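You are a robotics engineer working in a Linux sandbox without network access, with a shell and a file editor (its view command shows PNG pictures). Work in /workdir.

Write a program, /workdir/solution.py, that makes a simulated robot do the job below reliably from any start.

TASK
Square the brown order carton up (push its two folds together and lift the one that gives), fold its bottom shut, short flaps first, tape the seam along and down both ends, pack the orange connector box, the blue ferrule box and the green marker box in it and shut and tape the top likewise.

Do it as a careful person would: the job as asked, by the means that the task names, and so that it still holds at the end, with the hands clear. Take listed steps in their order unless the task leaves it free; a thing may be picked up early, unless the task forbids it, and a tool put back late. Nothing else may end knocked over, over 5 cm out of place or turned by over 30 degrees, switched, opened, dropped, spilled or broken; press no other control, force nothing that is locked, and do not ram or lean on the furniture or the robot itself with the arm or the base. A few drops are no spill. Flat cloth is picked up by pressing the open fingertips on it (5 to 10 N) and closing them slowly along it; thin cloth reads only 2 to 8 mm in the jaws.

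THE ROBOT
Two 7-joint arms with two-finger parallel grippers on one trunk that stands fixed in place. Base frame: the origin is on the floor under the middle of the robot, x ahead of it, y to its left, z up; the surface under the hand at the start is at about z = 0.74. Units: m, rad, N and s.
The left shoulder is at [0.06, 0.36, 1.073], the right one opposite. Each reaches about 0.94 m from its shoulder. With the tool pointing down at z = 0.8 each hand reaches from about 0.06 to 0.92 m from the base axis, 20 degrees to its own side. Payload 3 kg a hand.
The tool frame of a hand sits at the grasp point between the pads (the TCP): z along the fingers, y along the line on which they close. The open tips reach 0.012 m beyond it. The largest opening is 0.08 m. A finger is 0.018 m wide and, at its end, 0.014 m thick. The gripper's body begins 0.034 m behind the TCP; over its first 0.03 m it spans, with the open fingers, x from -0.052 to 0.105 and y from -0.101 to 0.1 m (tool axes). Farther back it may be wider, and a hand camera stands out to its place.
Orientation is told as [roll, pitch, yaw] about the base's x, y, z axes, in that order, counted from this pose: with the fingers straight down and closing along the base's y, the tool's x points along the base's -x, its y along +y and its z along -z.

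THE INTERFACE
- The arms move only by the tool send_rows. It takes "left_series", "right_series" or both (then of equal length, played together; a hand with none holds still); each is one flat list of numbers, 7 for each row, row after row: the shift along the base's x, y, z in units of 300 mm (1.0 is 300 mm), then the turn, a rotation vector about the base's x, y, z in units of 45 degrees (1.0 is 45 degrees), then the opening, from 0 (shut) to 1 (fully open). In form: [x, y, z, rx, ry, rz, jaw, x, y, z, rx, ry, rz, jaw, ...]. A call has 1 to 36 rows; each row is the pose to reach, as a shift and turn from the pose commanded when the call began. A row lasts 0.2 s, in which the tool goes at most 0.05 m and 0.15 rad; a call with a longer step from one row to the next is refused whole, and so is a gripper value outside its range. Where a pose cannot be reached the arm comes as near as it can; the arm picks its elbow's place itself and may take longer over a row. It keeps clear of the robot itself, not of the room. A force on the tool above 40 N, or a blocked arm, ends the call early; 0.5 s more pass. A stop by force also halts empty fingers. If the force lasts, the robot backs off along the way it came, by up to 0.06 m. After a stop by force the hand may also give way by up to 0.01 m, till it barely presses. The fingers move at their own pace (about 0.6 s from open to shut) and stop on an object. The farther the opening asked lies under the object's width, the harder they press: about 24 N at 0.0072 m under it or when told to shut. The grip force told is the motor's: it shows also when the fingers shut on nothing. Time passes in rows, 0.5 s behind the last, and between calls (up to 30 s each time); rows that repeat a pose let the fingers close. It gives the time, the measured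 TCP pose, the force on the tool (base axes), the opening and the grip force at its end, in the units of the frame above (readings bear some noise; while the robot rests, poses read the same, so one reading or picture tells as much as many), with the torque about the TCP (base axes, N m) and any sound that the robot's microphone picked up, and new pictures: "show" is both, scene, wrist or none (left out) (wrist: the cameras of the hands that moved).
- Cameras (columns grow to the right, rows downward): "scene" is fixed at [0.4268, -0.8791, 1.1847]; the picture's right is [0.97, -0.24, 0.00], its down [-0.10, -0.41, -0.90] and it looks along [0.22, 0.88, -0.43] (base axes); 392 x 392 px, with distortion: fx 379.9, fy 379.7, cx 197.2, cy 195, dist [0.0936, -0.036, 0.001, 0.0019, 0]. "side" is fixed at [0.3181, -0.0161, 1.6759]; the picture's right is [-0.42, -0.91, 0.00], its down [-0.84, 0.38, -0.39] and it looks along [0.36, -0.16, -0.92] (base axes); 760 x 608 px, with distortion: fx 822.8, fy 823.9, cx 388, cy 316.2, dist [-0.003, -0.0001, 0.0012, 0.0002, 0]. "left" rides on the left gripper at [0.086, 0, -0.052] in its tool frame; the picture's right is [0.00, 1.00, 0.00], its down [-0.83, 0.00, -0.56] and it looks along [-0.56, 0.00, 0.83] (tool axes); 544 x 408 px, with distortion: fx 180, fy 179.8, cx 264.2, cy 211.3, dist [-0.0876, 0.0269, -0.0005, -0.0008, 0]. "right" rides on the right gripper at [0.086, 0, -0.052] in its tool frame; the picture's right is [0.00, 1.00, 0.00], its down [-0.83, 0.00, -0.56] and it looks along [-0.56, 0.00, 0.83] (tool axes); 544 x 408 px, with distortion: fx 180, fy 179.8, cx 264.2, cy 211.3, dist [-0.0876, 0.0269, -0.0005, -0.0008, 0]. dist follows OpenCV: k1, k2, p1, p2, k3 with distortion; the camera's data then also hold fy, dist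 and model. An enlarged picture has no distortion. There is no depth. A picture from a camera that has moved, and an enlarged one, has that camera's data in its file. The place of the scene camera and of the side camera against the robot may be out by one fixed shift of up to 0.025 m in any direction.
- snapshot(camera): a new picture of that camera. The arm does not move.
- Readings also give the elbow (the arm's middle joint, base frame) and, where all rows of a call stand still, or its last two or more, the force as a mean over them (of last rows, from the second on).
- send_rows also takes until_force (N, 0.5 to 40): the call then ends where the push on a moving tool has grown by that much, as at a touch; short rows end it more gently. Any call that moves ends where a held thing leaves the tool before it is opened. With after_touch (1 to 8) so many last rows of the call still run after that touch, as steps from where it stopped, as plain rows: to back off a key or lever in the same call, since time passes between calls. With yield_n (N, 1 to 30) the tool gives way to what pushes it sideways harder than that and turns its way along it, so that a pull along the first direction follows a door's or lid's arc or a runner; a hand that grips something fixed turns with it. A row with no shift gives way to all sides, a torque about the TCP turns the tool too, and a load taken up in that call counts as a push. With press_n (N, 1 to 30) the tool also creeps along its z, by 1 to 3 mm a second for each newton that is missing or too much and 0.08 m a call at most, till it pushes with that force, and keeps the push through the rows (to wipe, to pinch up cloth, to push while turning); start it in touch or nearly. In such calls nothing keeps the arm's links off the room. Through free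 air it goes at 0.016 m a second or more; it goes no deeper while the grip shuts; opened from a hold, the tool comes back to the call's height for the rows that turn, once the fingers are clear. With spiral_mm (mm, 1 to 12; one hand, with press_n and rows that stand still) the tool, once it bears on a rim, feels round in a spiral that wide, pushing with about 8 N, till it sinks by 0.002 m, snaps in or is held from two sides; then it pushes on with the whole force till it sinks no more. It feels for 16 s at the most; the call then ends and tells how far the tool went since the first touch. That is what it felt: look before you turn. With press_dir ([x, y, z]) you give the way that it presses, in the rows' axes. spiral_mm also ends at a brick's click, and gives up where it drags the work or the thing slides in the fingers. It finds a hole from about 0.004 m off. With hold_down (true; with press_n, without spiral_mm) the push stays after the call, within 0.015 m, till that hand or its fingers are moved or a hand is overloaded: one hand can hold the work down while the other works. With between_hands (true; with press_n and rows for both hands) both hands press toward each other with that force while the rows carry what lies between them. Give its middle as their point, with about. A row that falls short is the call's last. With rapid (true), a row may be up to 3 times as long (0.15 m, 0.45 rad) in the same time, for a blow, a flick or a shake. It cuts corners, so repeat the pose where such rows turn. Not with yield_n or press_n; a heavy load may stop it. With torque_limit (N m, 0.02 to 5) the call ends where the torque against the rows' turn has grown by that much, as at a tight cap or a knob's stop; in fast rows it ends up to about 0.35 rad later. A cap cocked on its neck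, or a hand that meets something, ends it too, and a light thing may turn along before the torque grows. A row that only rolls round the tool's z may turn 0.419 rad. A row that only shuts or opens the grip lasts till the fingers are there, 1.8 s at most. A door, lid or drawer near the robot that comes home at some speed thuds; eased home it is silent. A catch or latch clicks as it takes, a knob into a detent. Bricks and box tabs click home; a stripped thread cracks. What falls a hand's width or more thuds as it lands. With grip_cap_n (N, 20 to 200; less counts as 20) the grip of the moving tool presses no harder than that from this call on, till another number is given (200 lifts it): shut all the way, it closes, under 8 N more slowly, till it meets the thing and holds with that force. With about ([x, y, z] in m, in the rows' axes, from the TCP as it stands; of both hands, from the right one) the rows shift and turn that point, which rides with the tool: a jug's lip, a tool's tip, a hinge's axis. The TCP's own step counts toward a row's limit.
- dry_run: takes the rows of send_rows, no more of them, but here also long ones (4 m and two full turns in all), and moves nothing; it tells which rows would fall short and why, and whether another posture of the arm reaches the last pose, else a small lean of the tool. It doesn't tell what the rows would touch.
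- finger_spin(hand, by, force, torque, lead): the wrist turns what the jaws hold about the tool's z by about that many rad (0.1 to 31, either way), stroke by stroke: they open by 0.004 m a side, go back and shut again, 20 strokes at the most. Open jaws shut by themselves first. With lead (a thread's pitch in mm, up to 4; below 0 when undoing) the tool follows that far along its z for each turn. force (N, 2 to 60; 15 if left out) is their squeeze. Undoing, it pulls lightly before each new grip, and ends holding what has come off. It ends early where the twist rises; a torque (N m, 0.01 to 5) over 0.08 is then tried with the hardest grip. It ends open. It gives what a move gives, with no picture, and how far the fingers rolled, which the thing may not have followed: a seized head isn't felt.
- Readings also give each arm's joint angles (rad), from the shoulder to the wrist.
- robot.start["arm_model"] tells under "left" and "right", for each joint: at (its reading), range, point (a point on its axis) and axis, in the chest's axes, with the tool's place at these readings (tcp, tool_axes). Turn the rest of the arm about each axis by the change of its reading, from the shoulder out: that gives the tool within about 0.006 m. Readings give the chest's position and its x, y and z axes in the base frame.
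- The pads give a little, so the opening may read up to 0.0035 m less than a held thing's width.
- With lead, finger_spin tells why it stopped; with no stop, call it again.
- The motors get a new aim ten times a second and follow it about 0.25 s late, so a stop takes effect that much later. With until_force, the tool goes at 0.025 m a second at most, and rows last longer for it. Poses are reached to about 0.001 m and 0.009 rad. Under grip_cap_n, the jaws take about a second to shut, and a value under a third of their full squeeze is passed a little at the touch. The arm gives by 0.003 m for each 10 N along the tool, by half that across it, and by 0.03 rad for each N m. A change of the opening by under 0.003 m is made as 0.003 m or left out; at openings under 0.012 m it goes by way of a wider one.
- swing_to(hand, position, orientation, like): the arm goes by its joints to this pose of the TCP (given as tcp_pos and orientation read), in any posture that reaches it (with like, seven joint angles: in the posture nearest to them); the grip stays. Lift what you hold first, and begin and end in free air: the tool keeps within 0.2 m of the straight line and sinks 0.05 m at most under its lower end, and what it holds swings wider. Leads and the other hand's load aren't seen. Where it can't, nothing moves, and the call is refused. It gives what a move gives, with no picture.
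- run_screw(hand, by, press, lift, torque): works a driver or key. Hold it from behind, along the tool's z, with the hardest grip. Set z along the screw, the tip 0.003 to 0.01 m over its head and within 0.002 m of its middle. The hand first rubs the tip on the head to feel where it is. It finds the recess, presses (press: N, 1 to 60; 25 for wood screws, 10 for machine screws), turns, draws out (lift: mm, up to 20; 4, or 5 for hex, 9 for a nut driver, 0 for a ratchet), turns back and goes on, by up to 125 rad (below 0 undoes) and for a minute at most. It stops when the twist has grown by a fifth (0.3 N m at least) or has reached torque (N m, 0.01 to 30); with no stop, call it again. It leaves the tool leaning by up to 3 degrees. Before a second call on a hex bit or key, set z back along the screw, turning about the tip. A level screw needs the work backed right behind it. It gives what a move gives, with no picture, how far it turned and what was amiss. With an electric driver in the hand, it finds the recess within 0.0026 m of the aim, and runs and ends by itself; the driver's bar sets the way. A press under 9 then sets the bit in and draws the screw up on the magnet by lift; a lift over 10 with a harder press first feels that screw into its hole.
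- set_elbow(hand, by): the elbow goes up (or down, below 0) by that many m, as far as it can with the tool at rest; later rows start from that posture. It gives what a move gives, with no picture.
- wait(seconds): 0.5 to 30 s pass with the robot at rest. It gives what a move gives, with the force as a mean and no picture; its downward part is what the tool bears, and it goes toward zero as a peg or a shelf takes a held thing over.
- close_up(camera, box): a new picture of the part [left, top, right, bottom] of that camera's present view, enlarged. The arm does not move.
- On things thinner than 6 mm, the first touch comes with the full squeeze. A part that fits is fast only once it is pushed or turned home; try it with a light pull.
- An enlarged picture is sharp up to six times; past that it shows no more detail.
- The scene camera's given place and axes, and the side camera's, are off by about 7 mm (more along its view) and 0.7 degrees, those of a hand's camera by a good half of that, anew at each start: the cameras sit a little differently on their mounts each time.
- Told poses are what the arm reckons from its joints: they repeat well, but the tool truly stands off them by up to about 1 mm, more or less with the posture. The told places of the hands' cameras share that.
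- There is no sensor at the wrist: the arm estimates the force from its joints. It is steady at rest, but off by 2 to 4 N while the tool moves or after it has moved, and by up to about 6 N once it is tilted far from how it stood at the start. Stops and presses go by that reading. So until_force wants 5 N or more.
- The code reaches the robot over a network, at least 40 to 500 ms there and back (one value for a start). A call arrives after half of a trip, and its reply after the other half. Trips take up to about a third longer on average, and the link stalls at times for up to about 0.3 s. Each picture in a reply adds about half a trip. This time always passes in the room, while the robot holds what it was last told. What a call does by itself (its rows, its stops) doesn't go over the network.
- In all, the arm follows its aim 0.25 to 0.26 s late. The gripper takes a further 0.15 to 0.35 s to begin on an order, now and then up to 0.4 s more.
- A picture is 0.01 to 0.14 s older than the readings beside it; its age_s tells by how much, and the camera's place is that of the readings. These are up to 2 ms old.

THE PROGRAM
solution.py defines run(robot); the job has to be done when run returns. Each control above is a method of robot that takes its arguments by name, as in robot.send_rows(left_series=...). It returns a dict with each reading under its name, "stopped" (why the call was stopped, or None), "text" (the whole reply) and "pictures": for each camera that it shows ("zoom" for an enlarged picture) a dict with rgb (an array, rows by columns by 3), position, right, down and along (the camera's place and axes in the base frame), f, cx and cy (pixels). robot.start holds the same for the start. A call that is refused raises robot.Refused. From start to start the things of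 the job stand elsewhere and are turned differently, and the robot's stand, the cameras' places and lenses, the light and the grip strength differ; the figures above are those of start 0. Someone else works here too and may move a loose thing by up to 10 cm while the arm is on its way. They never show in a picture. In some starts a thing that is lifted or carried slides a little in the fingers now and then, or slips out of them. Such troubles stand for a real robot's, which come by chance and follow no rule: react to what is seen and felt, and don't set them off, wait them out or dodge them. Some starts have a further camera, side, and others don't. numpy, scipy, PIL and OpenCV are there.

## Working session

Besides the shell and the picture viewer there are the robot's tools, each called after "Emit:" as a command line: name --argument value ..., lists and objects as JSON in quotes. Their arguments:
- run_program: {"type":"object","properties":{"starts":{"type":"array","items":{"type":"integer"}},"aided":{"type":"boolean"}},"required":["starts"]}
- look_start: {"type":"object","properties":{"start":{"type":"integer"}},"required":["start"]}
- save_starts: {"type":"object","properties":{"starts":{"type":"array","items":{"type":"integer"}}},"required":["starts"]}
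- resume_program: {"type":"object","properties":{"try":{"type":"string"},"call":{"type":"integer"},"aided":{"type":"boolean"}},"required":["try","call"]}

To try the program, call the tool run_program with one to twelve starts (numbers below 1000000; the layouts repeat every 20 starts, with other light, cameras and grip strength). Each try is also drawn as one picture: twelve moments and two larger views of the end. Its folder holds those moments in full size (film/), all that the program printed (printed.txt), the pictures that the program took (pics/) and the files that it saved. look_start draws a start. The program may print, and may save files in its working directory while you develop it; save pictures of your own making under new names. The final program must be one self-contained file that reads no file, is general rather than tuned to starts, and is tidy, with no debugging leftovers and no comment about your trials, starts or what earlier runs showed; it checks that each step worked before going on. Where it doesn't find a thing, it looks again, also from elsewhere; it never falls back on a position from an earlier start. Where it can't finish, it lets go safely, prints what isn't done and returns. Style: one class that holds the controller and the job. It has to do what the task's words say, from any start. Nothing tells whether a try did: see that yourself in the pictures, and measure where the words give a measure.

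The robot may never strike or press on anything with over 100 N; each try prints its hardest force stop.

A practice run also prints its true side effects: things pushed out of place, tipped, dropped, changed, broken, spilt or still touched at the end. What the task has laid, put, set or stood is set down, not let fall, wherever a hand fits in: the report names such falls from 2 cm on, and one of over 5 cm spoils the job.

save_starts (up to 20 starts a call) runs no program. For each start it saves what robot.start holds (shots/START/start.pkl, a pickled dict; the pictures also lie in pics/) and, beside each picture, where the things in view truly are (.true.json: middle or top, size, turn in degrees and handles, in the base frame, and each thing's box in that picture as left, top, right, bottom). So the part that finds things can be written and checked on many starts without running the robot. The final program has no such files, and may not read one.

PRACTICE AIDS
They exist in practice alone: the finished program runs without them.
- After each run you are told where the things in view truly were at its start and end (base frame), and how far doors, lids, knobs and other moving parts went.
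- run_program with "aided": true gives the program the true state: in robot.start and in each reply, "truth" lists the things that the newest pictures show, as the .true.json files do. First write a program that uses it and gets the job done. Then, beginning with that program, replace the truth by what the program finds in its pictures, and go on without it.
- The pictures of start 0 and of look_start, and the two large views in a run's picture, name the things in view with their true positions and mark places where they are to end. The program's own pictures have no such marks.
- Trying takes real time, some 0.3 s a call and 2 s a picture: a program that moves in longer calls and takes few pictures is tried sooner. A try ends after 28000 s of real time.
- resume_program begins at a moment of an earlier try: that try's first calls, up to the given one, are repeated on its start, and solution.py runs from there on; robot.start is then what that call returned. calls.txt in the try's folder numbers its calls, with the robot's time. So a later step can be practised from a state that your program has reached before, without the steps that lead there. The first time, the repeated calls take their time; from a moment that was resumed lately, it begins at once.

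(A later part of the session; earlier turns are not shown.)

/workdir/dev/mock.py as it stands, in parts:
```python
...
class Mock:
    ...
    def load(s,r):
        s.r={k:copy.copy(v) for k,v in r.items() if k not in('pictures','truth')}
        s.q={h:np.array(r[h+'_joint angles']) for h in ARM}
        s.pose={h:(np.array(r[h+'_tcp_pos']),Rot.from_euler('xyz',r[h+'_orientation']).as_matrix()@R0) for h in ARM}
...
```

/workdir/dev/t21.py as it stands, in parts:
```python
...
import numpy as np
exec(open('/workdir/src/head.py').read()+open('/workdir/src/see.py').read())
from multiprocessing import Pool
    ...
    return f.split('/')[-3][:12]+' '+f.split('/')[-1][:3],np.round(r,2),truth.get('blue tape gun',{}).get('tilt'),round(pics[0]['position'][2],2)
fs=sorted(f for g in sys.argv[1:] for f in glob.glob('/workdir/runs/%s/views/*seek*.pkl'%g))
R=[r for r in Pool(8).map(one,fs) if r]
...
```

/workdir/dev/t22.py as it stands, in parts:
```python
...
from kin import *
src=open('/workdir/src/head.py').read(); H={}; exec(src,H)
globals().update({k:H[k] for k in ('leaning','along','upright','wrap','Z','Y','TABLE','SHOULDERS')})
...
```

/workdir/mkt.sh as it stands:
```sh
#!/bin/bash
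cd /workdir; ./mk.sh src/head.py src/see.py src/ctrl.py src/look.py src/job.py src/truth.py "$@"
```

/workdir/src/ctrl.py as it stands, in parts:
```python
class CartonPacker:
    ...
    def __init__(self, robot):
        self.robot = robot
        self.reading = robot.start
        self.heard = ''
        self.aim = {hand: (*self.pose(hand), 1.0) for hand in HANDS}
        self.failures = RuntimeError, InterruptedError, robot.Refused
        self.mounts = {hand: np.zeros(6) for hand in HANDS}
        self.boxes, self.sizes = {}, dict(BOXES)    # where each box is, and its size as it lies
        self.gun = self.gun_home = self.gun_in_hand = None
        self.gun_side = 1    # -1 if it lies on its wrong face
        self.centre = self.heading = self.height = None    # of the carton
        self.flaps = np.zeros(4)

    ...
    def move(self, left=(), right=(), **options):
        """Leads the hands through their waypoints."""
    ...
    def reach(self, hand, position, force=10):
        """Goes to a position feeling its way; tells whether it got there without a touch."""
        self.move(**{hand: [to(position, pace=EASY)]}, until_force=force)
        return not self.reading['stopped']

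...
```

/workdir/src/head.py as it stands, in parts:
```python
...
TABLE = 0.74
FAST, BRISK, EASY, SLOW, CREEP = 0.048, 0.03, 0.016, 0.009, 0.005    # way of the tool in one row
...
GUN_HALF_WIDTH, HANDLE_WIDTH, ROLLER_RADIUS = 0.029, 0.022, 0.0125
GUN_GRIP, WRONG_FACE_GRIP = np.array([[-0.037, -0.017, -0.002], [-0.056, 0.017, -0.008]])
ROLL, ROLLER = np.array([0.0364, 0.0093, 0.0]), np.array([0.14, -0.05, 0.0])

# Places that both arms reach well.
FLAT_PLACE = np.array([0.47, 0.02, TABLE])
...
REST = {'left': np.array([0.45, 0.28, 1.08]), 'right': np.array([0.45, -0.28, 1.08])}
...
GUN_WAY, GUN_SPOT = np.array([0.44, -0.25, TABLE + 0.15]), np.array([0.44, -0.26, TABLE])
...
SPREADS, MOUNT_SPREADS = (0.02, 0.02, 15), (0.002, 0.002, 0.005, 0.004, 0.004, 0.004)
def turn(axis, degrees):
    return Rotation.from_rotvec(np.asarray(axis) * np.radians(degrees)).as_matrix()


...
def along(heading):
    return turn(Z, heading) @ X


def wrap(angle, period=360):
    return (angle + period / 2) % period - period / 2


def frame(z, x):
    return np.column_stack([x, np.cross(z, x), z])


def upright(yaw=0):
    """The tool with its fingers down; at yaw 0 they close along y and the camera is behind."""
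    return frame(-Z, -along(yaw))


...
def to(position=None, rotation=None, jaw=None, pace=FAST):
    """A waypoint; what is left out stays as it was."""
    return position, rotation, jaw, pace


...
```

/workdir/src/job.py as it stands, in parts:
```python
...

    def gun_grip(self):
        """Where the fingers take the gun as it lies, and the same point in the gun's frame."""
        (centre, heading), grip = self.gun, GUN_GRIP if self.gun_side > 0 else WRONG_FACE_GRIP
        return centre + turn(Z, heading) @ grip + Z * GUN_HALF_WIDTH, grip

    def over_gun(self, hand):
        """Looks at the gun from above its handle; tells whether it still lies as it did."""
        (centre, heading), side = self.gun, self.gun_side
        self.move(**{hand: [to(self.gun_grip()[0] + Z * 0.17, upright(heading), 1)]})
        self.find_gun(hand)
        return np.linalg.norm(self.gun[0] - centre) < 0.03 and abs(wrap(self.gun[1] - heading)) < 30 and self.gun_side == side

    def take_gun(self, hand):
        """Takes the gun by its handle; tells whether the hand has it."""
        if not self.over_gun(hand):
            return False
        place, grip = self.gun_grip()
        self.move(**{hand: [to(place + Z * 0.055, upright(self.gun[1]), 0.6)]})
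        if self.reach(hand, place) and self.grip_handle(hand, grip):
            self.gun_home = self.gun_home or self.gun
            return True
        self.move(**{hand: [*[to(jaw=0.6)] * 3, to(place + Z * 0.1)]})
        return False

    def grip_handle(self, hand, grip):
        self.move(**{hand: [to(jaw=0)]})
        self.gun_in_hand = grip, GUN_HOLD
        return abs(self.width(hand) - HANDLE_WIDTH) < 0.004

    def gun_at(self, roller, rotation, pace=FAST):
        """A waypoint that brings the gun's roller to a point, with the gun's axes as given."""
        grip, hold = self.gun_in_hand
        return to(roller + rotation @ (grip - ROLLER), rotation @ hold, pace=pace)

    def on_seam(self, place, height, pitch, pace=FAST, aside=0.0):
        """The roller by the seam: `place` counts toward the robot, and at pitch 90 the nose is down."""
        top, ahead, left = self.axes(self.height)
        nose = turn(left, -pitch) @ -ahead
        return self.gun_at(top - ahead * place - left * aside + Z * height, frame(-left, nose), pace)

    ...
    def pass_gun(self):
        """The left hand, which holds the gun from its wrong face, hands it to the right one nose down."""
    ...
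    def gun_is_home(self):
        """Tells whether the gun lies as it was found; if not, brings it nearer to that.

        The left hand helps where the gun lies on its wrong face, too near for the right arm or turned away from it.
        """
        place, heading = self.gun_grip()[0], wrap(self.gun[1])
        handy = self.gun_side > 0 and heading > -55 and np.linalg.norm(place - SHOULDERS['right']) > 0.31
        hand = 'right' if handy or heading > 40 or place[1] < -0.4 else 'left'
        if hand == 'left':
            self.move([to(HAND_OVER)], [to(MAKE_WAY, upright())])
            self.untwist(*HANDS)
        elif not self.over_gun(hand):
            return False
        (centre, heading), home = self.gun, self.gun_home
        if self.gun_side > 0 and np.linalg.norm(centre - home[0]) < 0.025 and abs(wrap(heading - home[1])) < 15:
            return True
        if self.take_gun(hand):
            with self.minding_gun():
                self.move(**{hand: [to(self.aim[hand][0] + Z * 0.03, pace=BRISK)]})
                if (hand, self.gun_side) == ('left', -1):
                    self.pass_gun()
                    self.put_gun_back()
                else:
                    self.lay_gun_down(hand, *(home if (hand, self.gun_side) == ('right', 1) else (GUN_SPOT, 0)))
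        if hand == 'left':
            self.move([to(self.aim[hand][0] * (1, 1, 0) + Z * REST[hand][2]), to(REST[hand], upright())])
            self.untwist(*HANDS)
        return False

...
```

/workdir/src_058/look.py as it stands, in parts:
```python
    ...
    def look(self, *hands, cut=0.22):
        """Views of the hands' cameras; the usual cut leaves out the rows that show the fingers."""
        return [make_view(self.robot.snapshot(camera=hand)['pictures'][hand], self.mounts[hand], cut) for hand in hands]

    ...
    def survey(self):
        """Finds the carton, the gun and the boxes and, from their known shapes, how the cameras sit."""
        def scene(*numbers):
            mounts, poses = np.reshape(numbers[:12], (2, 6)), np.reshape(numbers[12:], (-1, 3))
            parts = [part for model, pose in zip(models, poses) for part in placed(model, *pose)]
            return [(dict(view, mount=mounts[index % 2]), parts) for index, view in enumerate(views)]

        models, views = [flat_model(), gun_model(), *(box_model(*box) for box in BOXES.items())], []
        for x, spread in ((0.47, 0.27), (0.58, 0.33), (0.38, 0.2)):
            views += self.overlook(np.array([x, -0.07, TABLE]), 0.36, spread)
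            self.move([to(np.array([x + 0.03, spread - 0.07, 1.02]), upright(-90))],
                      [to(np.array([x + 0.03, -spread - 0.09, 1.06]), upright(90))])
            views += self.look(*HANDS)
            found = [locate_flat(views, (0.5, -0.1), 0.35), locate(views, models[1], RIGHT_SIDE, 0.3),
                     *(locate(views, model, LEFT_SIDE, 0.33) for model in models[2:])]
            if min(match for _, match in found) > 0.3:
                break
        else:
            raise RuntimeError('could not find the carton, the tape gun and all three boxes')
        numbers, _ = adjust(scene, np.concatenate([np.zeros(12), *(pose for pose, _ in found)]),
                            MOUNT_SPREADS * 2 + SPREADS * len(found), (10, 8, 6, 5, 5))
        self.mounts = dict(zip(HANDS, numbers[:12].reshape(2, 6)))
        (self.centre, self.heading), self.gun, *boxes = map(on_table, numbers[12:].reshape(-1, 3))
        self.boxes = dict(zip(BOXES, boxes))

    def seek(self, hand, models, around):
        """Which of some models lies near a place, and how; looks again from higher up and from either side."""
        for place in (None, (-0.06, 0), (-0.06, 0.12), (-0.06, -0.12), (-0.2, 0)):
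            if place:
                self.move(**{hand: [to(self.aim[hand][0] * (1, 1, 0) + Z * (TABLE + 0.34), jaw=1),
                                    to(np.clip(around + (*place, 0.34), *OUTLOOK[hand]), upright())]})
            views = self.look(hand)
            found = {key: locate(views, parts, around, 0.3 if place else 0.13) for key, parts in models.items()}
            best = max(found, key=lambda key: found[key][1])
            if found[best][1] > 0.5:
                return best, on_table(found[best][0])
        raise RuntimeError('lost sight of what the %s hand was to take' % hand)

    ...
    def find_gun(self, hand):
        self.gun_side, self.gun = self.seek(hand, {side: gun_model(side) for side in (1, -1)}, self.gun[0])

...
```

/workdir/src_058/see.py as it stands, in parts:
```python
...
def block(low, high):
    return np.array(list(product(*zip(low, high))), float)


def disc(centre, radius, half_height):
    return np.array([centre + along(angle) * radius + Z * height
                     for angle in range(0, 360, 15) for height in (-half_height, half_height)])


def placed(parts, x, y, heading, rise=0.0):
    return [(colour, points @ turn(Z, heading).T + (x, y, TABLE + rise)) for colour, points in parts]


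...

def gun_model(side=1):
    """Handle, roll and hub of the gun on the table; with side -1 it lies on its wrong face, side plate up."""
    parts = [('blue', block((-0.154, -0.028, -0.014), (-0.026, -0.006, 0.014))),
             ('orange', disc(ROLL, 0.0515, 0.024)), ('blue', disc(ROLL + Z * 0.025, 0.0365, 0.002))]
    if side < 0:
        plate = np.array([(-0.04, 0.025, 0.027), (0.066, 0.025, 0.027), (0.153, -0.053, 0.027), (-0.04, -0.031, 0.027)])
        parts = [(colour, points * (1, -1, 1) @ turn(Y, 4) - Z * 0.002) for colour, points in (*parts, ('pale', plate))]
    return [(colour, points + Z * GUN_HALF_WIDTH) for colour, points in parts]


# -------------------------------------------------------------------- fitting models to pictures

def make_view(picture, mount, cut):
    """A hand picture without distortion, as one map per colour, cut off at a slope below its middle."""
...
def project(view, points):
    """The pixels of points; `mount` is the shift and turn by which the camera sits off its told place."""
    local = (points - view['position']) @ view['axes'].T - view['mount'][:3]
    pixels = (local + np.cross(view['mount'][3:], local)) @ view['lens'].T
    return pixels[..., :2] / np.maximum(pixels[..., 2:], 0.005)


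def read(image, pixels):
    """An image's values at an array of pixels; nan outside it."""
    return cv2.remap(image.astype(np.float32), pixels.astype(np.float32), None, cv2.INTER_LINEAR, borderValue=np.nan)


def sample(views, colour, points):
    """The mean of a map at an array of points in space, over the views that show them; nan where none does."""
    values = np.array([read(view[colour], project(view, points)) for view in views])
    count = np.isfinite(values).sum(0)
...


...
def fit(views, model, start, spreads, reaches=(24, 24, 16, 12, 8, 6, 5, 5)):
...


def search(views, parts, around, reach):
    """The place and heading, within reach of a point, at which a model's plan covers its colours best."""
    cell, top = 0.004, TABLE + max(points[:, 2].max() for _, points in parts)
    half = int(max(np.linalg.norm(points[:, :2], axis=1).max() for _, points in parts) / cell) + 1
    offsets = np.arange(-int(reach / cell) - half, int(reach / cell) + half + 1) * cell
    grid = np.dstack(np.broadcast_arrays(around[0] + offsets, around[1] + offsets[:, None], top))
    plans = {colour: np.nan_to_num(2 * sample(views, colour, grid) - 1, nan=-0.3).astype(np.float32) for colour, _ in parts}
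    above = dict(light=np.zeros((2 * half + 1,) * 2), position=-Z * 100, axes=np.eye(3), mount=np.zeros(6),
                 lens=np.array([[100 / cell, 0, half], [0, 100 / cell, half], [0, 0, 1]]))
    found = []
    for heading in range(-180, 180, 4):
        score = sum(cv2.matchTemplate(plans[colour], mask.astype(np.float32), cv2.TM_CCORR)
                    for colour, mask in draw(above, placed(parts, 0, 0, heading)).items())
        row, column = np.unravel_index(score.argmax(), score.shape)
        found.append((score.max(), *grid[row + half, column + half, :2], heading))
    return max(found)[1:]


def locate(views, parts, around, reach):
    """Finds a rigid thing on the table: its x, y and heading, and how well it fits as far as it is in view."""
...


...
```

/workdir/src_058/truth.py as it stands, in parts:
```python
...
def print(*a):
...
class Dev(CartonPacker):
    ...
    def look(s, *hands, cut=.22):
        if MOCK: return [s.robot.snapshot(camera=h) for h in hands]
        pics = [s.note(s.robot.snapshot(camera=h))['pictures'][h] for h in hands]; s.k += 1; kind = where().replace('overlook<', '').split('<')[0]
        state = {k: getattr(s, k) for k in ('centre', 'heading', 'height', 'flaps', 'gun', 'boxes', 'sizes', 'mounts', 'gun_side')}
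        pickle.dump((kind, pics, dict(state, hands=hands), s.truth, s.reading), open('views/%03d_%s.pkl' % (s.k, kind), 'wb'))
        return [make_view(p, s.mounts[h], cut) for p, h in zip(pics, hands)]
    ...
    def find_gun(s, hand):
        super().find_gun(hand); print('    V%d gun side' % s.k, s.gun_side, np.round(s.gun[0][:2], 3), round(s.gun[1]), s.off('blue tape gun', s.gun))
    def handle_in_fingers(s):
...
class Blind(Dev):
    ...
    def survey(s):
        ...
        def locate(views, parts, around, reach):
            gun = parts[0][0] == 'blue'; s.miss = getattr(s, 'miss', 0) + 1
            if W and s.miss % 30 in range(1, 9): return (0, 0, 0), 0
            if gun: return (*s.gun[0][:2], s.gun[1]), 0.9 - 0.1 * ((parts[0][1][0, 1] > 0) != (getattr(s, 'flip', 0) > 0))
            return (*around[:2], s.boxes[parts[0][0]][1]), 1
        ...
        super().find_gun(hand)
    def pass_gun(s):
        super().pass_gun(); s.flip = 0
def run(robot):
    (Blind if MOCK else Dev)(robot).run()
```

View /workdir/v.png

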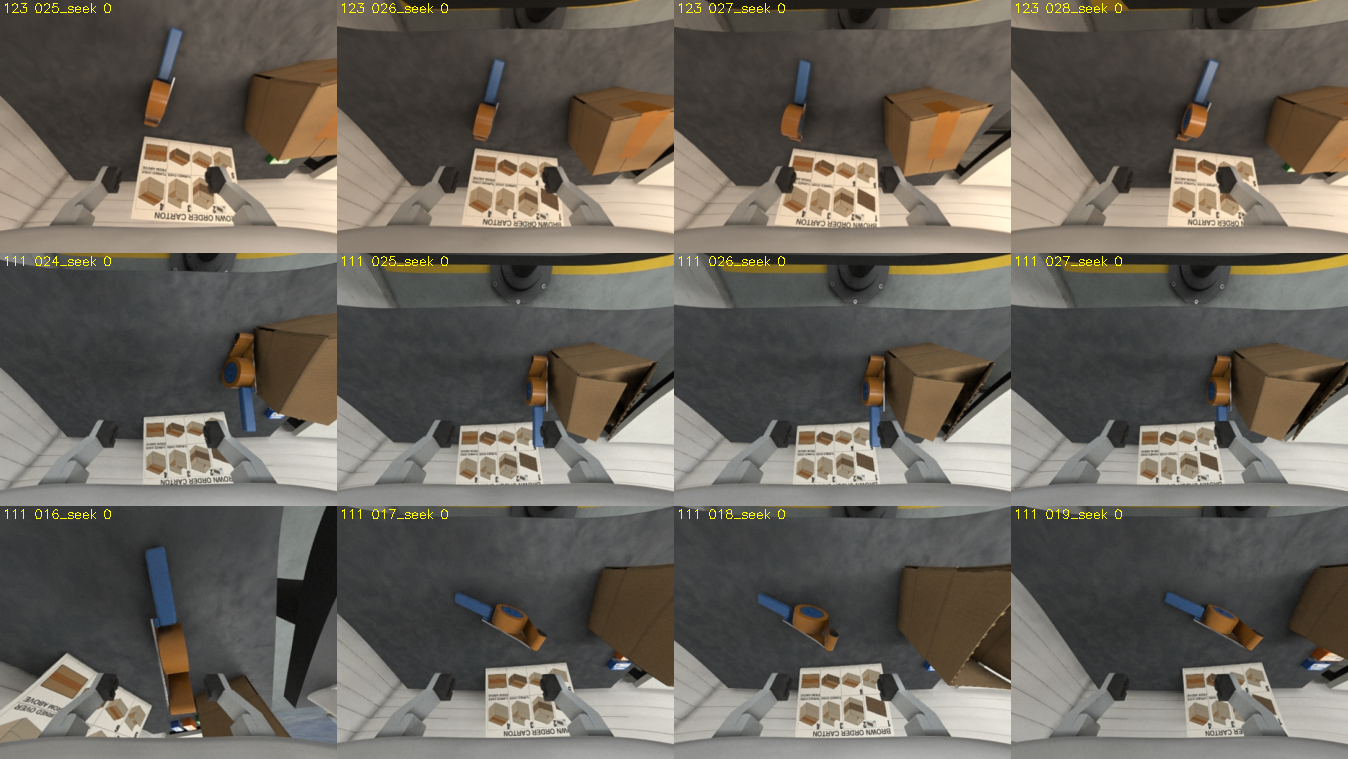

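```bash
cd /workdir && cat > dev/t23.py <<'E'
import sys,glob,pickle,warnings; warnings.simplefilter('ignore')
import numpy as np
exec(open('/workdir/src/head.py').read()+open('/workdir/src/see.py').read())
def edge(roll,pitch,rise):
    parts=[('blue', block((-0.154, -0.028, -0.014), (-0.026, -0.006, 0.014))),('orange', disc(ROLL, 0.0515, 0.024)),('orange',disc(ROLLER,.0125,.024)),('pale',np.array([(-0.04, 0.025, -0.027), (0.066, 0.025, -0.027), (0.153, -0.053, -0.027), (-0.04, -0.031, -0.027)]))]
    R=turn(Y,pitch)@turn(X,roll)
    return [(c,p@R.T+Z*rise) for c,p in parts]
ims=[]
for g,m,pose in (('058_start123/views/025',(90,-7,.046),(.439,-.289,-17)),('058_start123/views/028',(90,-7,.046),(.439,-.289,-17)),('054_start111/views/024',(-90,59,.0875),(.561,-.018,176)),('053_start111/views/016',(-90,-20,.048),(.518,-.307,71)),('053_start111/views/017',(-90,-20,.048),(.518,-.307,71)),('053_start111/views/019',(-90,-20,.048),(.518,-.307,71))):
    kind,pics,st,truth,rd=pickle.load(open(glob.glob('/workdir/runs/'+g+'*')[0],'rb')); p=pics[0]
    v=make_view(p,st['mounts']['right'],.22); im=cv2.undistort(p['rgb'],v['lens'],np.array(p['dist'],float))[...,::-1]
    P=placed(edge(*m),*pose); px=np.vstack([project(v,q) for _,q in P]); c=(px.max(0)+px.min(0))/2; r=max(np.ptp(px,axis=0))*.6; k=220/r
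    im=cv2.warpAffine(im,np.array([[k,0,220-k*c[0]],[0,k,220-k*c[1]]]),(440,440),flags=cv2.INTER_CUBIC)
    for _,q in P: cv2.polylines(im,[cv2.convexHull(((project(v,q)-c)*k+220).astype(np.int32))],True,(0,255,0),1)
    ims.append(im)
cv2.imwrite('/workdir/v.png',np.vstack([np.hstack(ims[:3]),np.hstack(ims[3:])]))
E
python dev/t23.py
```

```text
(no output)
```

View /workdir/v.png

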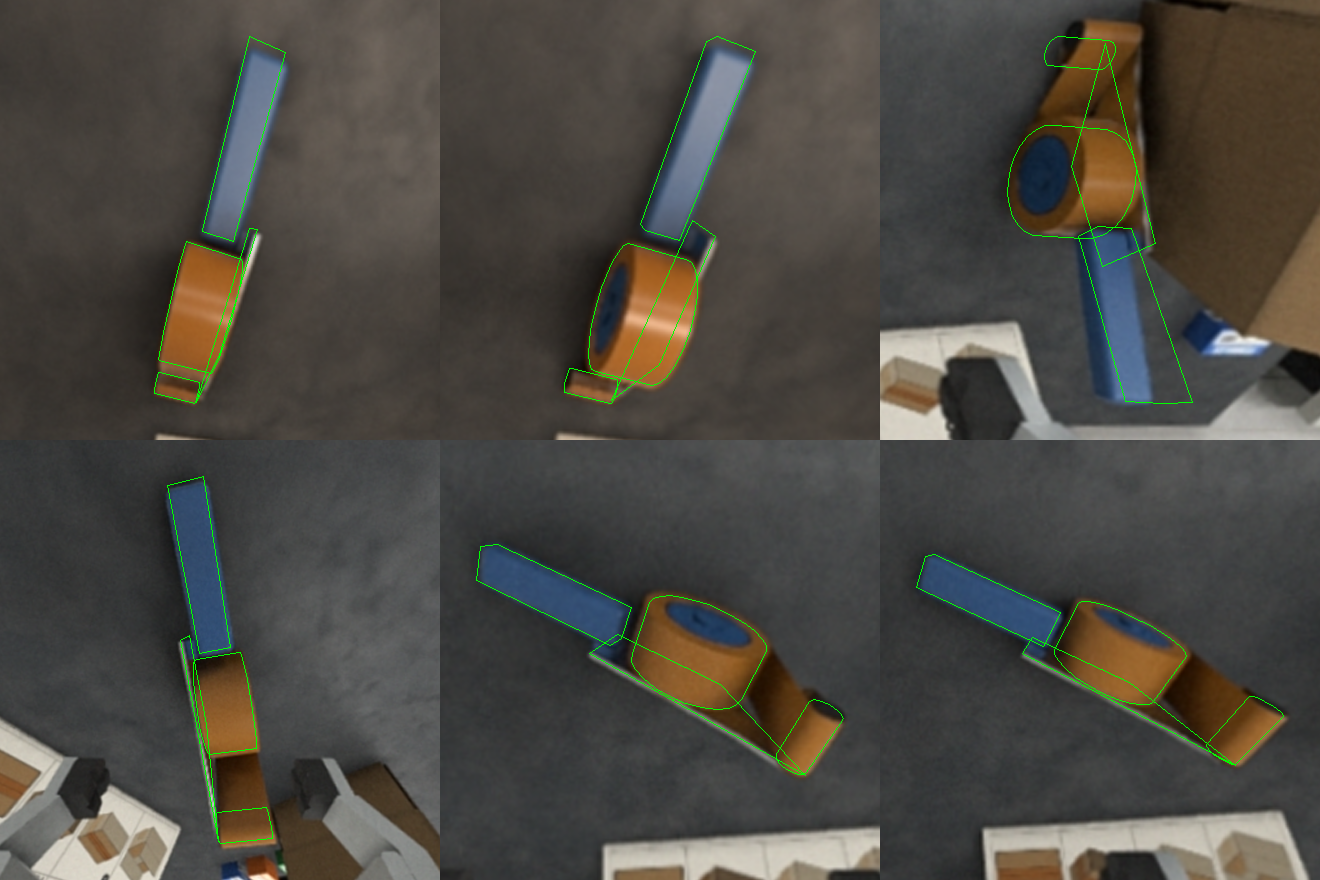

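```bash
cd /workdir && python - <<'E'
p='src/head.py'; s=open(p).read()
old=s[s.index('GUN_GRIP, WRONG_FACE_GRIP'):s.index('# Places that both arms')]
new='''GUN_GRIP, ROLL, ROLLER = np.array([(-0.037, -0.017, -0.002), (0.0364, 0.0093, 0), (0.14, -0.05, 0)])
# How it may lie: its turn about its length, its pitch, the height of its middle and the place for the fingers.
GUN_LIES = {'right face': (0, 0, 0.029, GUN_GRIP),
            'wrong face': (180, -4, 0.027, (-0.056, 0.017, -0.008)),
            'edge, roll up': (90, -7, 0.046, (0.035, 0, 0.061)),
            'edge, nose up': (-90, -20, 0.048, (0.037, 0, 0.054)),
            'edge, handle up': (-90, 59, 0.0875, (-0.055, 0, 0.183))}

'''
s=s.replace(old,new)
s=s.replace("self.gun_side = 1    # -1 if it lies on its wrong face","self.gun_lie = 'right face'")
open(p,'w').write(s)
p='src/ctrl.py'; s=open(p).read()
s=s.replace("self.gun_side = 1    # -1 if it lies on its wrong face","self.gun_lie = 'right face'")
open(p,'w').write(s)
p='src/see.py'; s=open(p).read()
old=s[s.index('def gun_model('):s.index('# -------------------------------------------------------------------- fitting')]
new='''def gun_model(lie):
    """What shows of the gun's handle, roll, hub and side plate as it lies on the table."""
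    twist, pitch, rise, _ = GUN_LIES[lie]
    parts, roll = [('blue', block((-0.154, -0.028, -0.014), (-0.026, -0.006, 0.014)))], disc(ROLL, 0.0515, 0.024)
    if 'edge' in lie:
        parts.append(('orange', np.vstack([roll, disc(ROLLER, ROLLER_RADIUS, 0.024)])))
    else:
        parts += [('orange', roll), ('blue', disc(ROLL + turn(X, twist) @ Z * 0.025, 0.0365, 0.002))]
    if lie == 'wrong face':
        plate = np.array([(-0.04, 0.025, 0), (0.066, 0.025, 0), (0.153, -0.053, 0), (-0.04, -0.031, 0)])
        parts.append(('pale', plate - Z * 0.027))
    return [(colour, points @ (turn(Y, pitch) @ turn(X, twist)).T + Z * rise) for colour, points in parts]


'''
s=s.replace(old,new)
old=s[s.index('    cell, top = 0.004'):s.index('    above = dict(light')]
new='''    cell, heights = 0.004, {colour: TABLE + points[:, 2].mean() for colour, points in parts}
    half = int(max(np.linalg.norm(points[:, :2], axis=1).max() for _, points in parts) / cell) + 1
    offsets = np.arange(-int(reach / cell) - half, int(reach / cell) + half + 1) * cell
    grid = np.dstack(np.broadcast_arrays(around[0] + offsets, around[1] + offsets[:, None], 0))
    plans = {colour: np.nan_to_num(2 * sample(views, colour, grid + Z * height) - 1, nan=-0.3).astype(np.float32)
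             for colour, height in heights.items()}
'''
s=s.replace(old,new)
open(p,'w').write(s)
p='src/look.py'; s=open(p).read()
s=s.replace("gun_model(), *","gun_model(self.gun_lie), *")
s=s.replace("self.gun_side, self.gun = self.seek(hand, {side: gun_model(side) for side in (1, -1)}, self.gun[0])","self.gun_lie, self.gun = self.seek(hand, {lie: gun_model(lie) for lie in GUN_LIES}, self.gun[0])")
open(p,'w').write(s)
E
cat > dev/t24.py <<'E'
import sys,glob,pickle,warnings; warnings.simplefilter('ignore')
import numpy as np
exec(open('/workdir/src/head.py').read()+open('/workdir/src/see.py').read())
cv2.setNumThreads(1)
OLD={}; exec(open('/workdir/src_058/head.py').read()+open('/workdir/src_058/see.py').read(),OLD)
from multiprocessing import Pool
def one(f):
    kind,pics,st,truth,rd=pickle.load(open(f,'rb'))
    if not ('seek' in kind) or st['gun'] is None: return None
    h=st['hands'][0]
    if h=='left' and np.array(pics[0]['position'])[1]>-.05: return None
    v=[make_view(p,st['mounts'][h],.22) for p in pics]
    r=[locate(v,gun_model(s),st['gun'][0],.2) for s in GUN_LIES]
    o=[OLD['locate'](v,OLD['gun_model'](s),st['gun'][0],.2) for s in (1,-1)]
    return f.split('/')[-3][:12]+' '+f.split('/')[-1][:3],r,o,truth.get('blue tape gun',{}).get('tilt'),round(pics[0]['position'][2],2)
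fs=sorted(f for g in sys.argv[1:] for f in glob.glob('/workdir/runs/%s/views/*seek*.pkl'%g) if not('053_start111' in f and int(f.split('/')[-1][:3])>24))
R=[r for r in Pool(8).map(one,fs) if r]
print(len(R)); D=[]
for n,r,o,t,z in R:
    m=np.array([x[1] for x in r]); b=m.argmax(); mo=np.array([x[1] for x in o]); bo=mo.argmax()
    d=np.abs(r[b][0]-o[bo][0]); d[2]=abs(wrap(d[2]))
    if b!=bo or m[b]<.62 or d[0]+d[1]>.002 or m[b]-m[2:].max()<.1: print(n,np.round(m,2),np.round(mo,2),np.round(r[b][0],3),np.round(o[bo][0],3),t,z)
    else: D.append((m[b]-mo[bo],m[b]-m[2:].max()))
print(np.percentile(D,[0,5,50,95,100],axis=0).round(2))
E
time python dev/t24.py '05[0-8]*'
```

```text
350
053_start105 020 [0.18 0.08 0.23 0.22 0.  ] [0.18 0.1 ] [ 3.68000e-01 -1.11000e-01  1.33477e+02] [ 3.45000e-01 -1.14000e-01  1.34991e+02] 176 0.98
053_start111 015 [0.53 0.12 0.52 0.76 0.2 ] [0.53 0.12] [ 0.516 -0.307 71.262] [ 0.521 -0.305 59.755] 90 1.13
053_start111 016 [0.06 0.04 0.39 0.31 0.4 ] [0.06 0.13] [ 0.527 -0.28  71.899] [  0.303  -0.14  -88.221] 90 0.99
053_start111 017 [0.43 0.15 0.54 0.73 0.19] [0.43 0.15] [ 0.517 -0.307 70.821] [ 0.522 -0.303 59.767] 90 1.13
053_start111 018 [0.4  0.27 0.4  0.79 0.19] [0.42 0.25] [ 0.515 -0.307 71.694] [ 0.516 -0.309 60.122] 90 1.13
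053_start111 019 [0.23 0.25 0.5  0.66 0.17] [0.2  0.26] [ 0.518 -0.306 70.07 ] [   0.553   -0.343 -155.209] 90 1.13
053_start111 020 [0.57 0.   0.3  0.42 0.  ] [0.54 0.05] [ 0.519 -0.303 59.903] [ 0.517 -0.304 61.229] 90 1.13
053_start111 021 [0.06 0.12 0.18 0.3  0.36] [0.1  0.14] [ 0.528 -0.277 72.795] [ 3.42000e-01 -9.90000e-02 -1.28936e+02] 90 0.99
053_start111 022 [0.47 0.16 0.53 0.78 0.2 ] [0.48 0.15] [ 0.516 -0.307 71.175] [ 0.522 -0.304 59.802] 90 1.13
053_start111 023 [0.42 0.26 0.4  0.77 0.19] [0.41 0.24] [ 0.515 -0.307 71.679] [ 0.516 -0.31  60.02 ] 90 1.13
053_start111 024 [0.25 0.25 0.4  0.71 0.18] [0.24 0.27] [ 0.518 -0.307 70.043] [   0.553   -0.343 -155.049] 90 1.13
054_start111 024 [0.26 0.   0.23 0.26 0.21] [0.27 0.  ] [ 5.64000e-01  3.00000e-03 -1.42862e+02] [ 5.720e-01  2.000e-03 -1.514e+02] 90 1.13
054_start111 025 [0.17 0.26 0.31 0.28 0.25] [0.17 0.26] [ 5.94000e-01 -5.00000e-03 -1.77481e+02] [  0.235   0.135 -96.342] 90 1.13
054_start111 026 [0.17 0.26 0.32 0.31 0.24] [0.17 0.26] [ 5.95000e-01 -5.00000e-03 -1.77098e+02] [  0.235   0.136 -96.35 ] 90 1.13
054_start111 027 [0.18 0.28 0.27 0.2  0.21] [0.37 0.28] [  0.235   0.137 -96.392] [6.2000e-01 4.0000e-03 1.6549e+01] 90 1.13
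054_start111 028 [0.12 0.13 0.27 0.14 0.27] [0.12 0.13] [ 5.56000e-01  1.00000e-03 -1.73446e+02] [ 0.222  0.098 89.319] 90 1.13
058_start123 025 [0.14 0.19 0.72 0.53 0.19] [0.14 0.21] [  0.443  -0.289 -17.905] [ 0.651 -0.279 69.475] None 1.13
058_start123 026 [0.28 0.07 0.62 0.63 0.15] [0.25 0.07] [  0.442  -0.29  -17.396] [  0.447  -0.279 -20.126] None 1.13
058_start123 027 [0.25 0.18 0.44 0.54 0.27] [0.28 0.17] [  0.442  -0.287 -18.584] [  0.447  -0.281 -24.372] None 1.13
058_start123 028 [0.44 0.04 0.59 0.59 0.18] [0.44 0.04] [  0.442  -0.293 -17.416] [  0.448  -0.288 -22.395] None 1.13
058_start123 029 [0.   0.23 0.81 0.76 0.4 ] [0.3  0.23] [  0.441  -0.289 -17.705] [  0.445  -0.277 -17.451] None 1.13
[[-0.17  0.2 ]
 [-0.01  0.22]
 [ 0.    0.33]
 [ 0.01  0.64]
 [ 0.08  0.7 ]]
real	1m41.122s
user	3m16.575s
sys	0m1.510s
```

```bash
cd /workdir && cat > dev/t23.py <<'E'
import sys,glob,pickle,warnings; warnings.simplefilter('ignore')
import numpy as np
exec(open('/workdir/src/head.py').read()+open('/workdir/src/see.py').read())
ims=[];top=[]
for g,m,pose in (('054_start111/views/024','edge, handle up',(.561,-.018,191)),('054_start111/views/025','edge, handle up',(.561,-.018,191)),('054_start111/views/028','edge, handle up',(.561,-.018,191)),('053_start111/views/016','edge, nose up',(.518,-.307,71)),('058_start123/views/027','edge, roll up',(.442,-.289,-17))):
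    kind,pics,st,truth,rd=pickle.load(open(glob.glob('/workdir/runs/'+g+'*')[0],'rb')); p=pics[0]
    v=make_view(p,st['mounts']['right'],.22); im=cv2.undistort(p['rgb'],v['lens'],np.array(p['dist'],float))[...,::-1]
    M=gun_model(m); r=fit([v],partial(placed,M),pose,SPREADS,(10,8,6,5,5)); print(g,np.round(r[0],3),round(r[1],2),np.round(search([v],M,st['gun'][0],.3),3),np.round(p['position'],2),np.round(st['gun'][0],2))
    P=placed(M,*r[0]); px=np.vstack([project(v,q) for _,q in P]); c=(px.max(0)+px.min(0))/2; r=max(np.ptp(px,axis=0))*.6; k=135/r
    mp=(np.dstack([v['blue'],v['orange']*.5,v['orange']])*255).astype(np.uint8)
    for L,i in ((ims,im),(top,mp)):
        i=cv2.warpAffine(i,np.array([[k,0,135-k*c[0]],[0,k,135-k*c[1]]]),(270,270),flags=cv2.INTER_CUBIC,borderValue=(90,90,90))
        for _,q in P: cv2.polylines(i,[cv2.convexHull(((project(v,q)-c)*k+135).astype(np.int32))],True,(0,255,0),1)
        L.append(i)
cv2.imwrite('/workdir/v.png',np.vstack([np.hstack(ims),np.hstack(top)]))
E
python dev/t23.py
```

```text
054_start111/views/024 [ 5.6100e-01 -2.2000e-02  1.6403e+02] 0.78 [ 5.64e-01  4.70e-02 -1.52e+02] [ 0.36 -0.28  1.13] [ 0.43 -0.07  0.74]
054_start111/views/025 [ 5.54000e-01 -1.50000e-02  1.76187e+02] 0.64 [ 5.36e-01  7.00e-03 -1.68e+02] [ 0.28 -0.15  1.13] [ 0.43 -0.07  0.74]
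054_start111/views/028 [ 5.77000e-01 -7.00000e-03  1.79651e+02] 0.78 [ 5.40e-01  7.00e-03 -1.68e+02] [ 0.21 -0.15  1.13] [ 0.43 -0.07  0.74]
053_start111/views/016 [ 0.518 -0.305 70.275] 0.63 [ 0.525 -0.305 68.   ] [ 0.47 -0.42  0.99] [ 0.52 -0.31  0.74]
058_start123/views/027 [  0.441  -0.286 -16.383] 0.64 [  0.442  -0.301 -24.   ] [ 0.29 -0.15  1.13] [ 0.44 -0.24  0.74]
```

View /workdir/v.png

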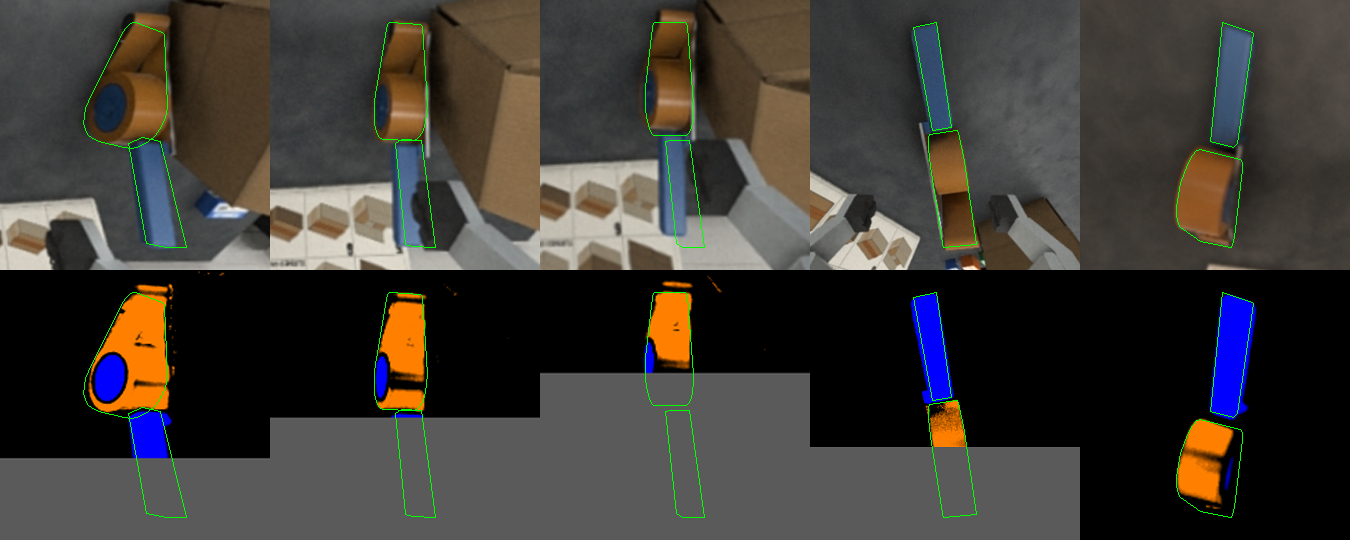

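```bash
cd /workdir && python - <<'E'
p='src/head.py'; s=open(p).read()
s=s.replace("(-90, 59, 0.0875, (-0.055, 0, 0.183))","(-90, 49, 0.087, (-0.076, 0, 0.17))")
open(p,'w').write(s)
p='src/look.py'; s=open(p).read()
s=s.replace("(None, (-0.06, 0), (-0.06, 0.12), (-0.06, -0.12), (-0.2, 0))","(None, (-0.06, 0), (-0.06, 0.12), (-0.06, -0.12), (0.12, 0), (-0.2, 0))")
s=s.replace("looks again from higher up and from either side","looks again from higher up and from all sides")
open(p,'w').write(s)
p='src/job.py'; s=open(p).read()
old=s[s.index('    def gun_grip(self'):s.index('    def grip_handle(self')]
new='''    def gun_grip(self):
        """Where the fingers take the gun as it lies, and the same point in the gun's frame."""
        (centre, heading), grip = self.gun, np.array(GUN_LIES[self.gun_lie][-1])
        return centre + turn(Z, heading) @ grip + Z * GUN_HALF_WIDTH, grip

    def over_gun(self, hand):
        """Looks at the gun from above its handle; tells whether it still lies as it did."""
        place, heading = self.gun_grip()[0], self.gun[1]
        self.move(**{hand: [to(place + Z * 0.17, upright(heading), 1)]})
        self.find_gun(hand)
        return np.linalg.norm(self.gun_grip()[0] - place) < 0.03 and abs(wrap(self.gun[1] - heading)) < 30

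    def take_gun(self, hand):
        """Takes the gun by its handle, or tips it over if it stands on edge; tells whether the hand has it."""
        if not self.over_gun(hand):
            return False
        if 'edge' in self.gun_lie:
            self.tip_gun_over(hand)
            return False
        place, grip = self.gun_grip()
        self.move(**{hand: [to(place + Z * 0.055, upright(self.gun[1]), 0.6)]})
        if self.reach(hand, place) and self.grip_handle(hand, grip):
            self.gun_home = self.gun_home or self.gun
            return True
        self.move(**{hand: [*[to(jaw=0.6)] * 3, to(place + Z * 0.1)]})
        return False

    def tip_gun_over(self, hand):
        """Straddles the gun's top with the open fingers and leads it over toward the free part of the table."""
        place, heading = self.gun_grip()[0], self.gun[1]
        aside = along(heading + 90) * np.copysign(0.11, along(heading + 90) @ (GUN_SPOT - place))
        self.move(**{hand: [to(place + Z * 0.1, upright(heading))]})
        self.reach(hand, place)
        self.reach(hand, place + aside + Z * 0.02, 15)
        self.move(**{hand: [to(self.aim[hand][0] + Z * 0.1, pace=BRISK), to(self.aim[hand][0] * (1, 1, 0) + Z * REST[hand][2])]})
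        self.gun = self.gun[0] + aside / 2, heading
        self.find_gun(hand)

'''
s=s.replace(old,new)
s=s.replace("        self.gun_side = 1\n","        self.gun_lie = 'right face'\n")
s=s.replace("handy = self.gun_side > 0 and heading","handy = self.gun_lie != 'wrong face' and heading")
s=s.replace("if self.gun_side > 0 and np.linalg.norm(centre - home[0])","if self.gun_lie == 'right face' and np.linalg.norm(centre - home[0])")
s=s.replace("(hand, self.gun_side) == ('left', -1)","(hand, self.gun_lie) == ('left', 'wrong face')")
s=s.replace("(hand, self.gun_side) == ('right', 1)","(hand, self.gun_lie) == ('right', 'right face')")
open(p,'w').write(s)
p='src/truth.py'; s=open(p).read()
s=s.replace("'gun_side')","'gun_lie')").replace("s.gun_side","s.gun_lie")
s=s.replace("""if gun: return (*s.gun[0][:2], s.gun[1]), 0.9 - 0.1 * ((parts[0][1][0, 1] > 0) != (getattr(s, 'flip', 0) > 0))""",
"""if gun: return (*s.gun[0][:2], s.gun[1]), 0.8 + 0.1 * np.allclose(parts[0][1], gun_model(list(GUN_LIES)[getattr(s, 'flip', 0)])[0][1])""")
s=s.replace("s.miss % 30 in range(1, 9)","s.miss % 60 in range(1, 21 if gun else 9)")
s=s.replace("""    def pass_gun(s):
        super().pass_gun(); s.flip = 0""","""    def pass_gun(s):
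        super().pass_gun(); s.flip = 0
    def tip_gun_over(s, hand):
        s.flip = 1; super().tip_gun_over(hand)""")
open(p,'w').write(s)
E
grep -n "gun_side" src/*.py; sed -i 's/(.561,-.018,191)/(.561,-.018,176)/g' dev/t23.py; python dev/t23.py; python dev/t24.py '054_start111' | head -6; ./mkt.sh; python dev/mock.py 13 17 3 2>&1 | cut -c1-170; sed -n '/^#10[0-9]/,$p' runs/058_start123/log.txt | head -14 | cut -c1-200; cat dev/replay.py
```

```text
054_start111/views/024 [ 5.59000e-01 -2.00000e-02  1.76803e+02] 0.62 [ 5.68e-01  4.30e-02 -1.52e+02] [ 0.36 -0.28  1.13] [ 0.43 -0.07  0.74]
054_start111/views/025 [ 5.59000e-01 -1.70000e-02  1.79413e+02] 0.61 [ 5.76e-01  1.10e-02 -1.68e+02] [ 0.28 -0.15  1.13] [ 0.43 -0.07  0.74]
054_start111/views/028 [ 5.78000e-01 -1.80000e-02  1.76049e+02] 0.84 [ 5.60e-01  7.00e-03 -1.68e+02] [ 0.21 -0.15  1.13] [ 0.43 -0.07  0.74]
053_start111/views/016 [ 0.518 -0.305 70.275] 0.63 [ 0.525 -0.305 68.   ] [ 0.47 -0.42  0.99] [ 0.52 -0.31  0.74]
058_start123/views/027 [  0.441  -0.286 -16.383] 0.64 [  0.442  -0.301 -24.   ] [ 0.29 -0.15  1.13] [ 0.44 -0.24  0.74]
11
054_start111 024 [0.26 0.   0.23 0.26 0.08] [0.27 0.  ] [ 5.64000e-01  3.00000e-03 -1.42862e+02] [ 5.720e-01  2.000e-03 -1.514e+02] 90 1.13
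054_start111 025 [0.17 0.26 0.31 0.28 0.32] [0.17 0.26] [ 5.77000e-01 -1.00000e-03 -1.75215e+02] [  0.235   0.135 -96.342] 90 1.13
054_start111 026 [0.17 0.26 0.32 0.31 0.31] [0.17 0.26] [ 5.95000e-01 -5.00000e-03 -1.77098e+02] [  0.235   0.136 -96.35 ] 90 1.13
054_start111 027 [0.18 0.28 0.27 0.2  0.25] [0.37 0.28] [  0.235   0.137 -96.392] [6.2000e-01 4.0000e-03 1.6549e+01] 90 1.13
054_start111 028 [0.12 0.13 0.27 0.14 0.28] [0.12 0.13] [   0.561   -0.    -171.893] [ 0.222  0.098 89.319] 90 1.13
mock 13: calls 285, t 693 swings 21 
mock 17: calls 283, t 691 swings 19 
mock 3: calls 283, t 686 swings 19 
carry_box left elbow 0.159 L17 #13 row 13 [ 0.3 1.1 -0.3 1.3 0.4 0.9 -1.7]
pick_box left margin 0.120 L13 #23 row 0 [ 0.9 -0.1 -0.4 2.9 0.4 0.5 0.7] [0.32 0.19 0.84]
carry_box left margin 0.105 L13 #27 row 1 [ 1. -0.1 -0.4 2.9 0.5 0.4 0.7] [0.3 0.18 0.83]
square_up left table 0.004 L17 #38 row 23 cam
bend_flaps arms 0.018 L13 #61 row 34 fore wrist
bend_flaps spheres 0.023 L17 #60 row 34 fore l7
tape_along spheres 0.016 L13 #268 row 15 wr- body
shift right leaf -0.008 L17 #246 row 21 17 cam
shift spheres 0.014 L13 #103 row 24 l7 wr+
turn_over right leaf 0.025 L13 #153 row 6 17 body
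pick_box left elbow 0.148 L13 #173 row 0 [ 0.4 1.1 -0.5 1.2 0.2 0.9 -1.5]
fold_top spheres 0.026 L17 #198 row 23 l7 wr+
tape_down left leaf 0.004 L13 #229 row 1 13 l7
tape_down left elbow 0.155 L13 #229 row 1 [-0.1 1.1 0.5 1.1 -0.1 1.7 -2.6]
tape_down right elbow 0.131 L13 #228 row 4 [ 2.4 -1.4 -1.6 2.6 1.8 0.2 -0.8]
lay_gun_down right carton 0.045 L13 #275 row 0 roll [ 0.46 -0.08 0.99] [ 1. -0.1 -0.8 2.6 1.4 1.4 0.1]
shift left margin 0.081 L13 #242 row 0 [ 0.2 -0.8 0.1 3. 0. 0.8 0.2] [0.37 0.28 1.01]
lay_flat_carton right margin 0.023 L17 #32 row 2 [-0.2 -0.1 0.2 3. 0.1 0.3 -1.5] [ 0.37 -0.35 0.84]
#100 t205 tape_along<tape_near_half |r p[0.398 0.1   1.114] e[  1.3   0.7 -17.7] F[-0. -1.  6.] w21.8 g41 M[-0.1 -0.2 -0.1] heard: rip, rip, rip, rip 
#101 t213 tape_down<tape_near_half |l p[0.629 0.148 0.935] |r p[0.243 0.067 1.05 ] e[-0.5 -0.4 -5.7] w21.8 g41 M[-0.3  0.  -0.1] 
#102 t217 tape_down<tape_near_half |l p[0.616 0.146 0.904] |r p[0.205 0.059 0.994] e[-0.8 -0.2 -5.4] F[-2. -1. -5.] w21.8 g41 M[-0.3 -0.  -0.2] 
#103 t218 tape_down<tape_near_half |r p[0.207 0.059 0.993] F[-2.  0. -5.] w21.8 g41 M[-0.2  0.1 -0.2] 
#104 t224 tape_down<tape_near_half |r p[0.216 0.061 0.952] e[ 9.4  1.6 -1.3] F[-13.  -3.  -4.] w21.8 g41 M[-0.4  0.8 -0.1] heard: rip, rip 
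#105 t226 tape_down<tape_near_half |r p[0.288 0.077 1.035] e[2.  1.  0.2] F[-8. -2. -5.] w22.1 g41 M[-0.5  0.8 -0.2] heard: snap 
#106 t229 tape_down<tape_near_half |l p[0.63  0.148 1.028] |r p[ 0.393 -0.075  1.113] e[3.6 0.6 1.5] F[-1. -1. -5.] w21.8 g41 M[-0.1 -0.  -0.1] 
#107 t232 lay_gun_down<put_gun_back |r p[ 0.438 -0.241  0.901] e[ 16.6 199.  102.2] w0.0 g31 M[-0.1 -0.  -0. ] stopped in row 13 (right hand): the held thing left the tool; the commanded pose is now t
#108 t237 minding_gun<__exit__ |l p[0.458 0.277 1.082] |r p[ 0.449 -0.281  1.076] 
#109 t238 minding_gun<__exit__ |l p[0.45 0.28 1.08] |r p[ 0.45 -0.28  1.08] 
#112 t242 seek<find_gun |r p[ 0.378 -0.242  1.08 ] 
#114 t244 seek<find_gun |r p[ 0.377 -0.15   1.08 ] 
#116 t246 seek<find_gun |r p[ 0.378 -0.361  1.08 ] 
#118 t248 seek<find_gun |r p[ 0.3   -0.242  1.08 ] 

import os as _os, pickle as _pk, time as _tm
class _Rec:
    """Development only: records every reply; with RESUME it feeds the recorded ones back first."""
    def __init__(s,robot):
        s.rb=robot; s.Refused=robot.Refused; s.i=0; s.upto=0
        _os.makedirs('rep',exist_ok=True)
        if RESUME:
            s.src='/workdir/runs/'+RESUME[0]+'/rep/'; s.upto=RESUME[1]
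            s.start=s.old(0)
        else:
            s.start=robot.start; s.put(0,('start',robot.start))
    def old(s,i):
        f=_os.path.realpath(s.src+'%d.pkl'%i); _os.symlink(f,'rep/%d.pkl'%i)
        s.name,r=_pk.load(open(f,'rb'))
        if isinstance(r,dict) and 'left_tcp_pos' in r: s.rd=r
        return r
    def put(s,i,r): _pk.dump(r,open('rep/%d.pkl'%i,'wb'))
    def __getattr__(s,name):
        def call(**kw):
            s.i+=1
            if s.i<=s.upto:
                r=s.old(s.i)
                if s.name!=name: raise RuntimeError('replay out of step at %d: %s vs %s'%(s.i,s.name,name))
                if s.i==s.upto:
                    print('======== live from here',s.i)
                    if hasattr(type(s.rb),'load'): s.rb.load(s.rd); s.rb.n=s.i
            else:
                try: r=getattr(s.rb,name)(**kw)
                except s.Refused as e: r=('refused',str(e))
                s.put(s.i,(name,r))
            if isinstance(r,tuple): raise s.Refused(r[1])
            return r
        return call
_run=run
def run(robot):
    try: _run(_Rec(robot))
    except Exception:
        import traceback; print('Traceback',traceback.format_exc()[-700:])
```

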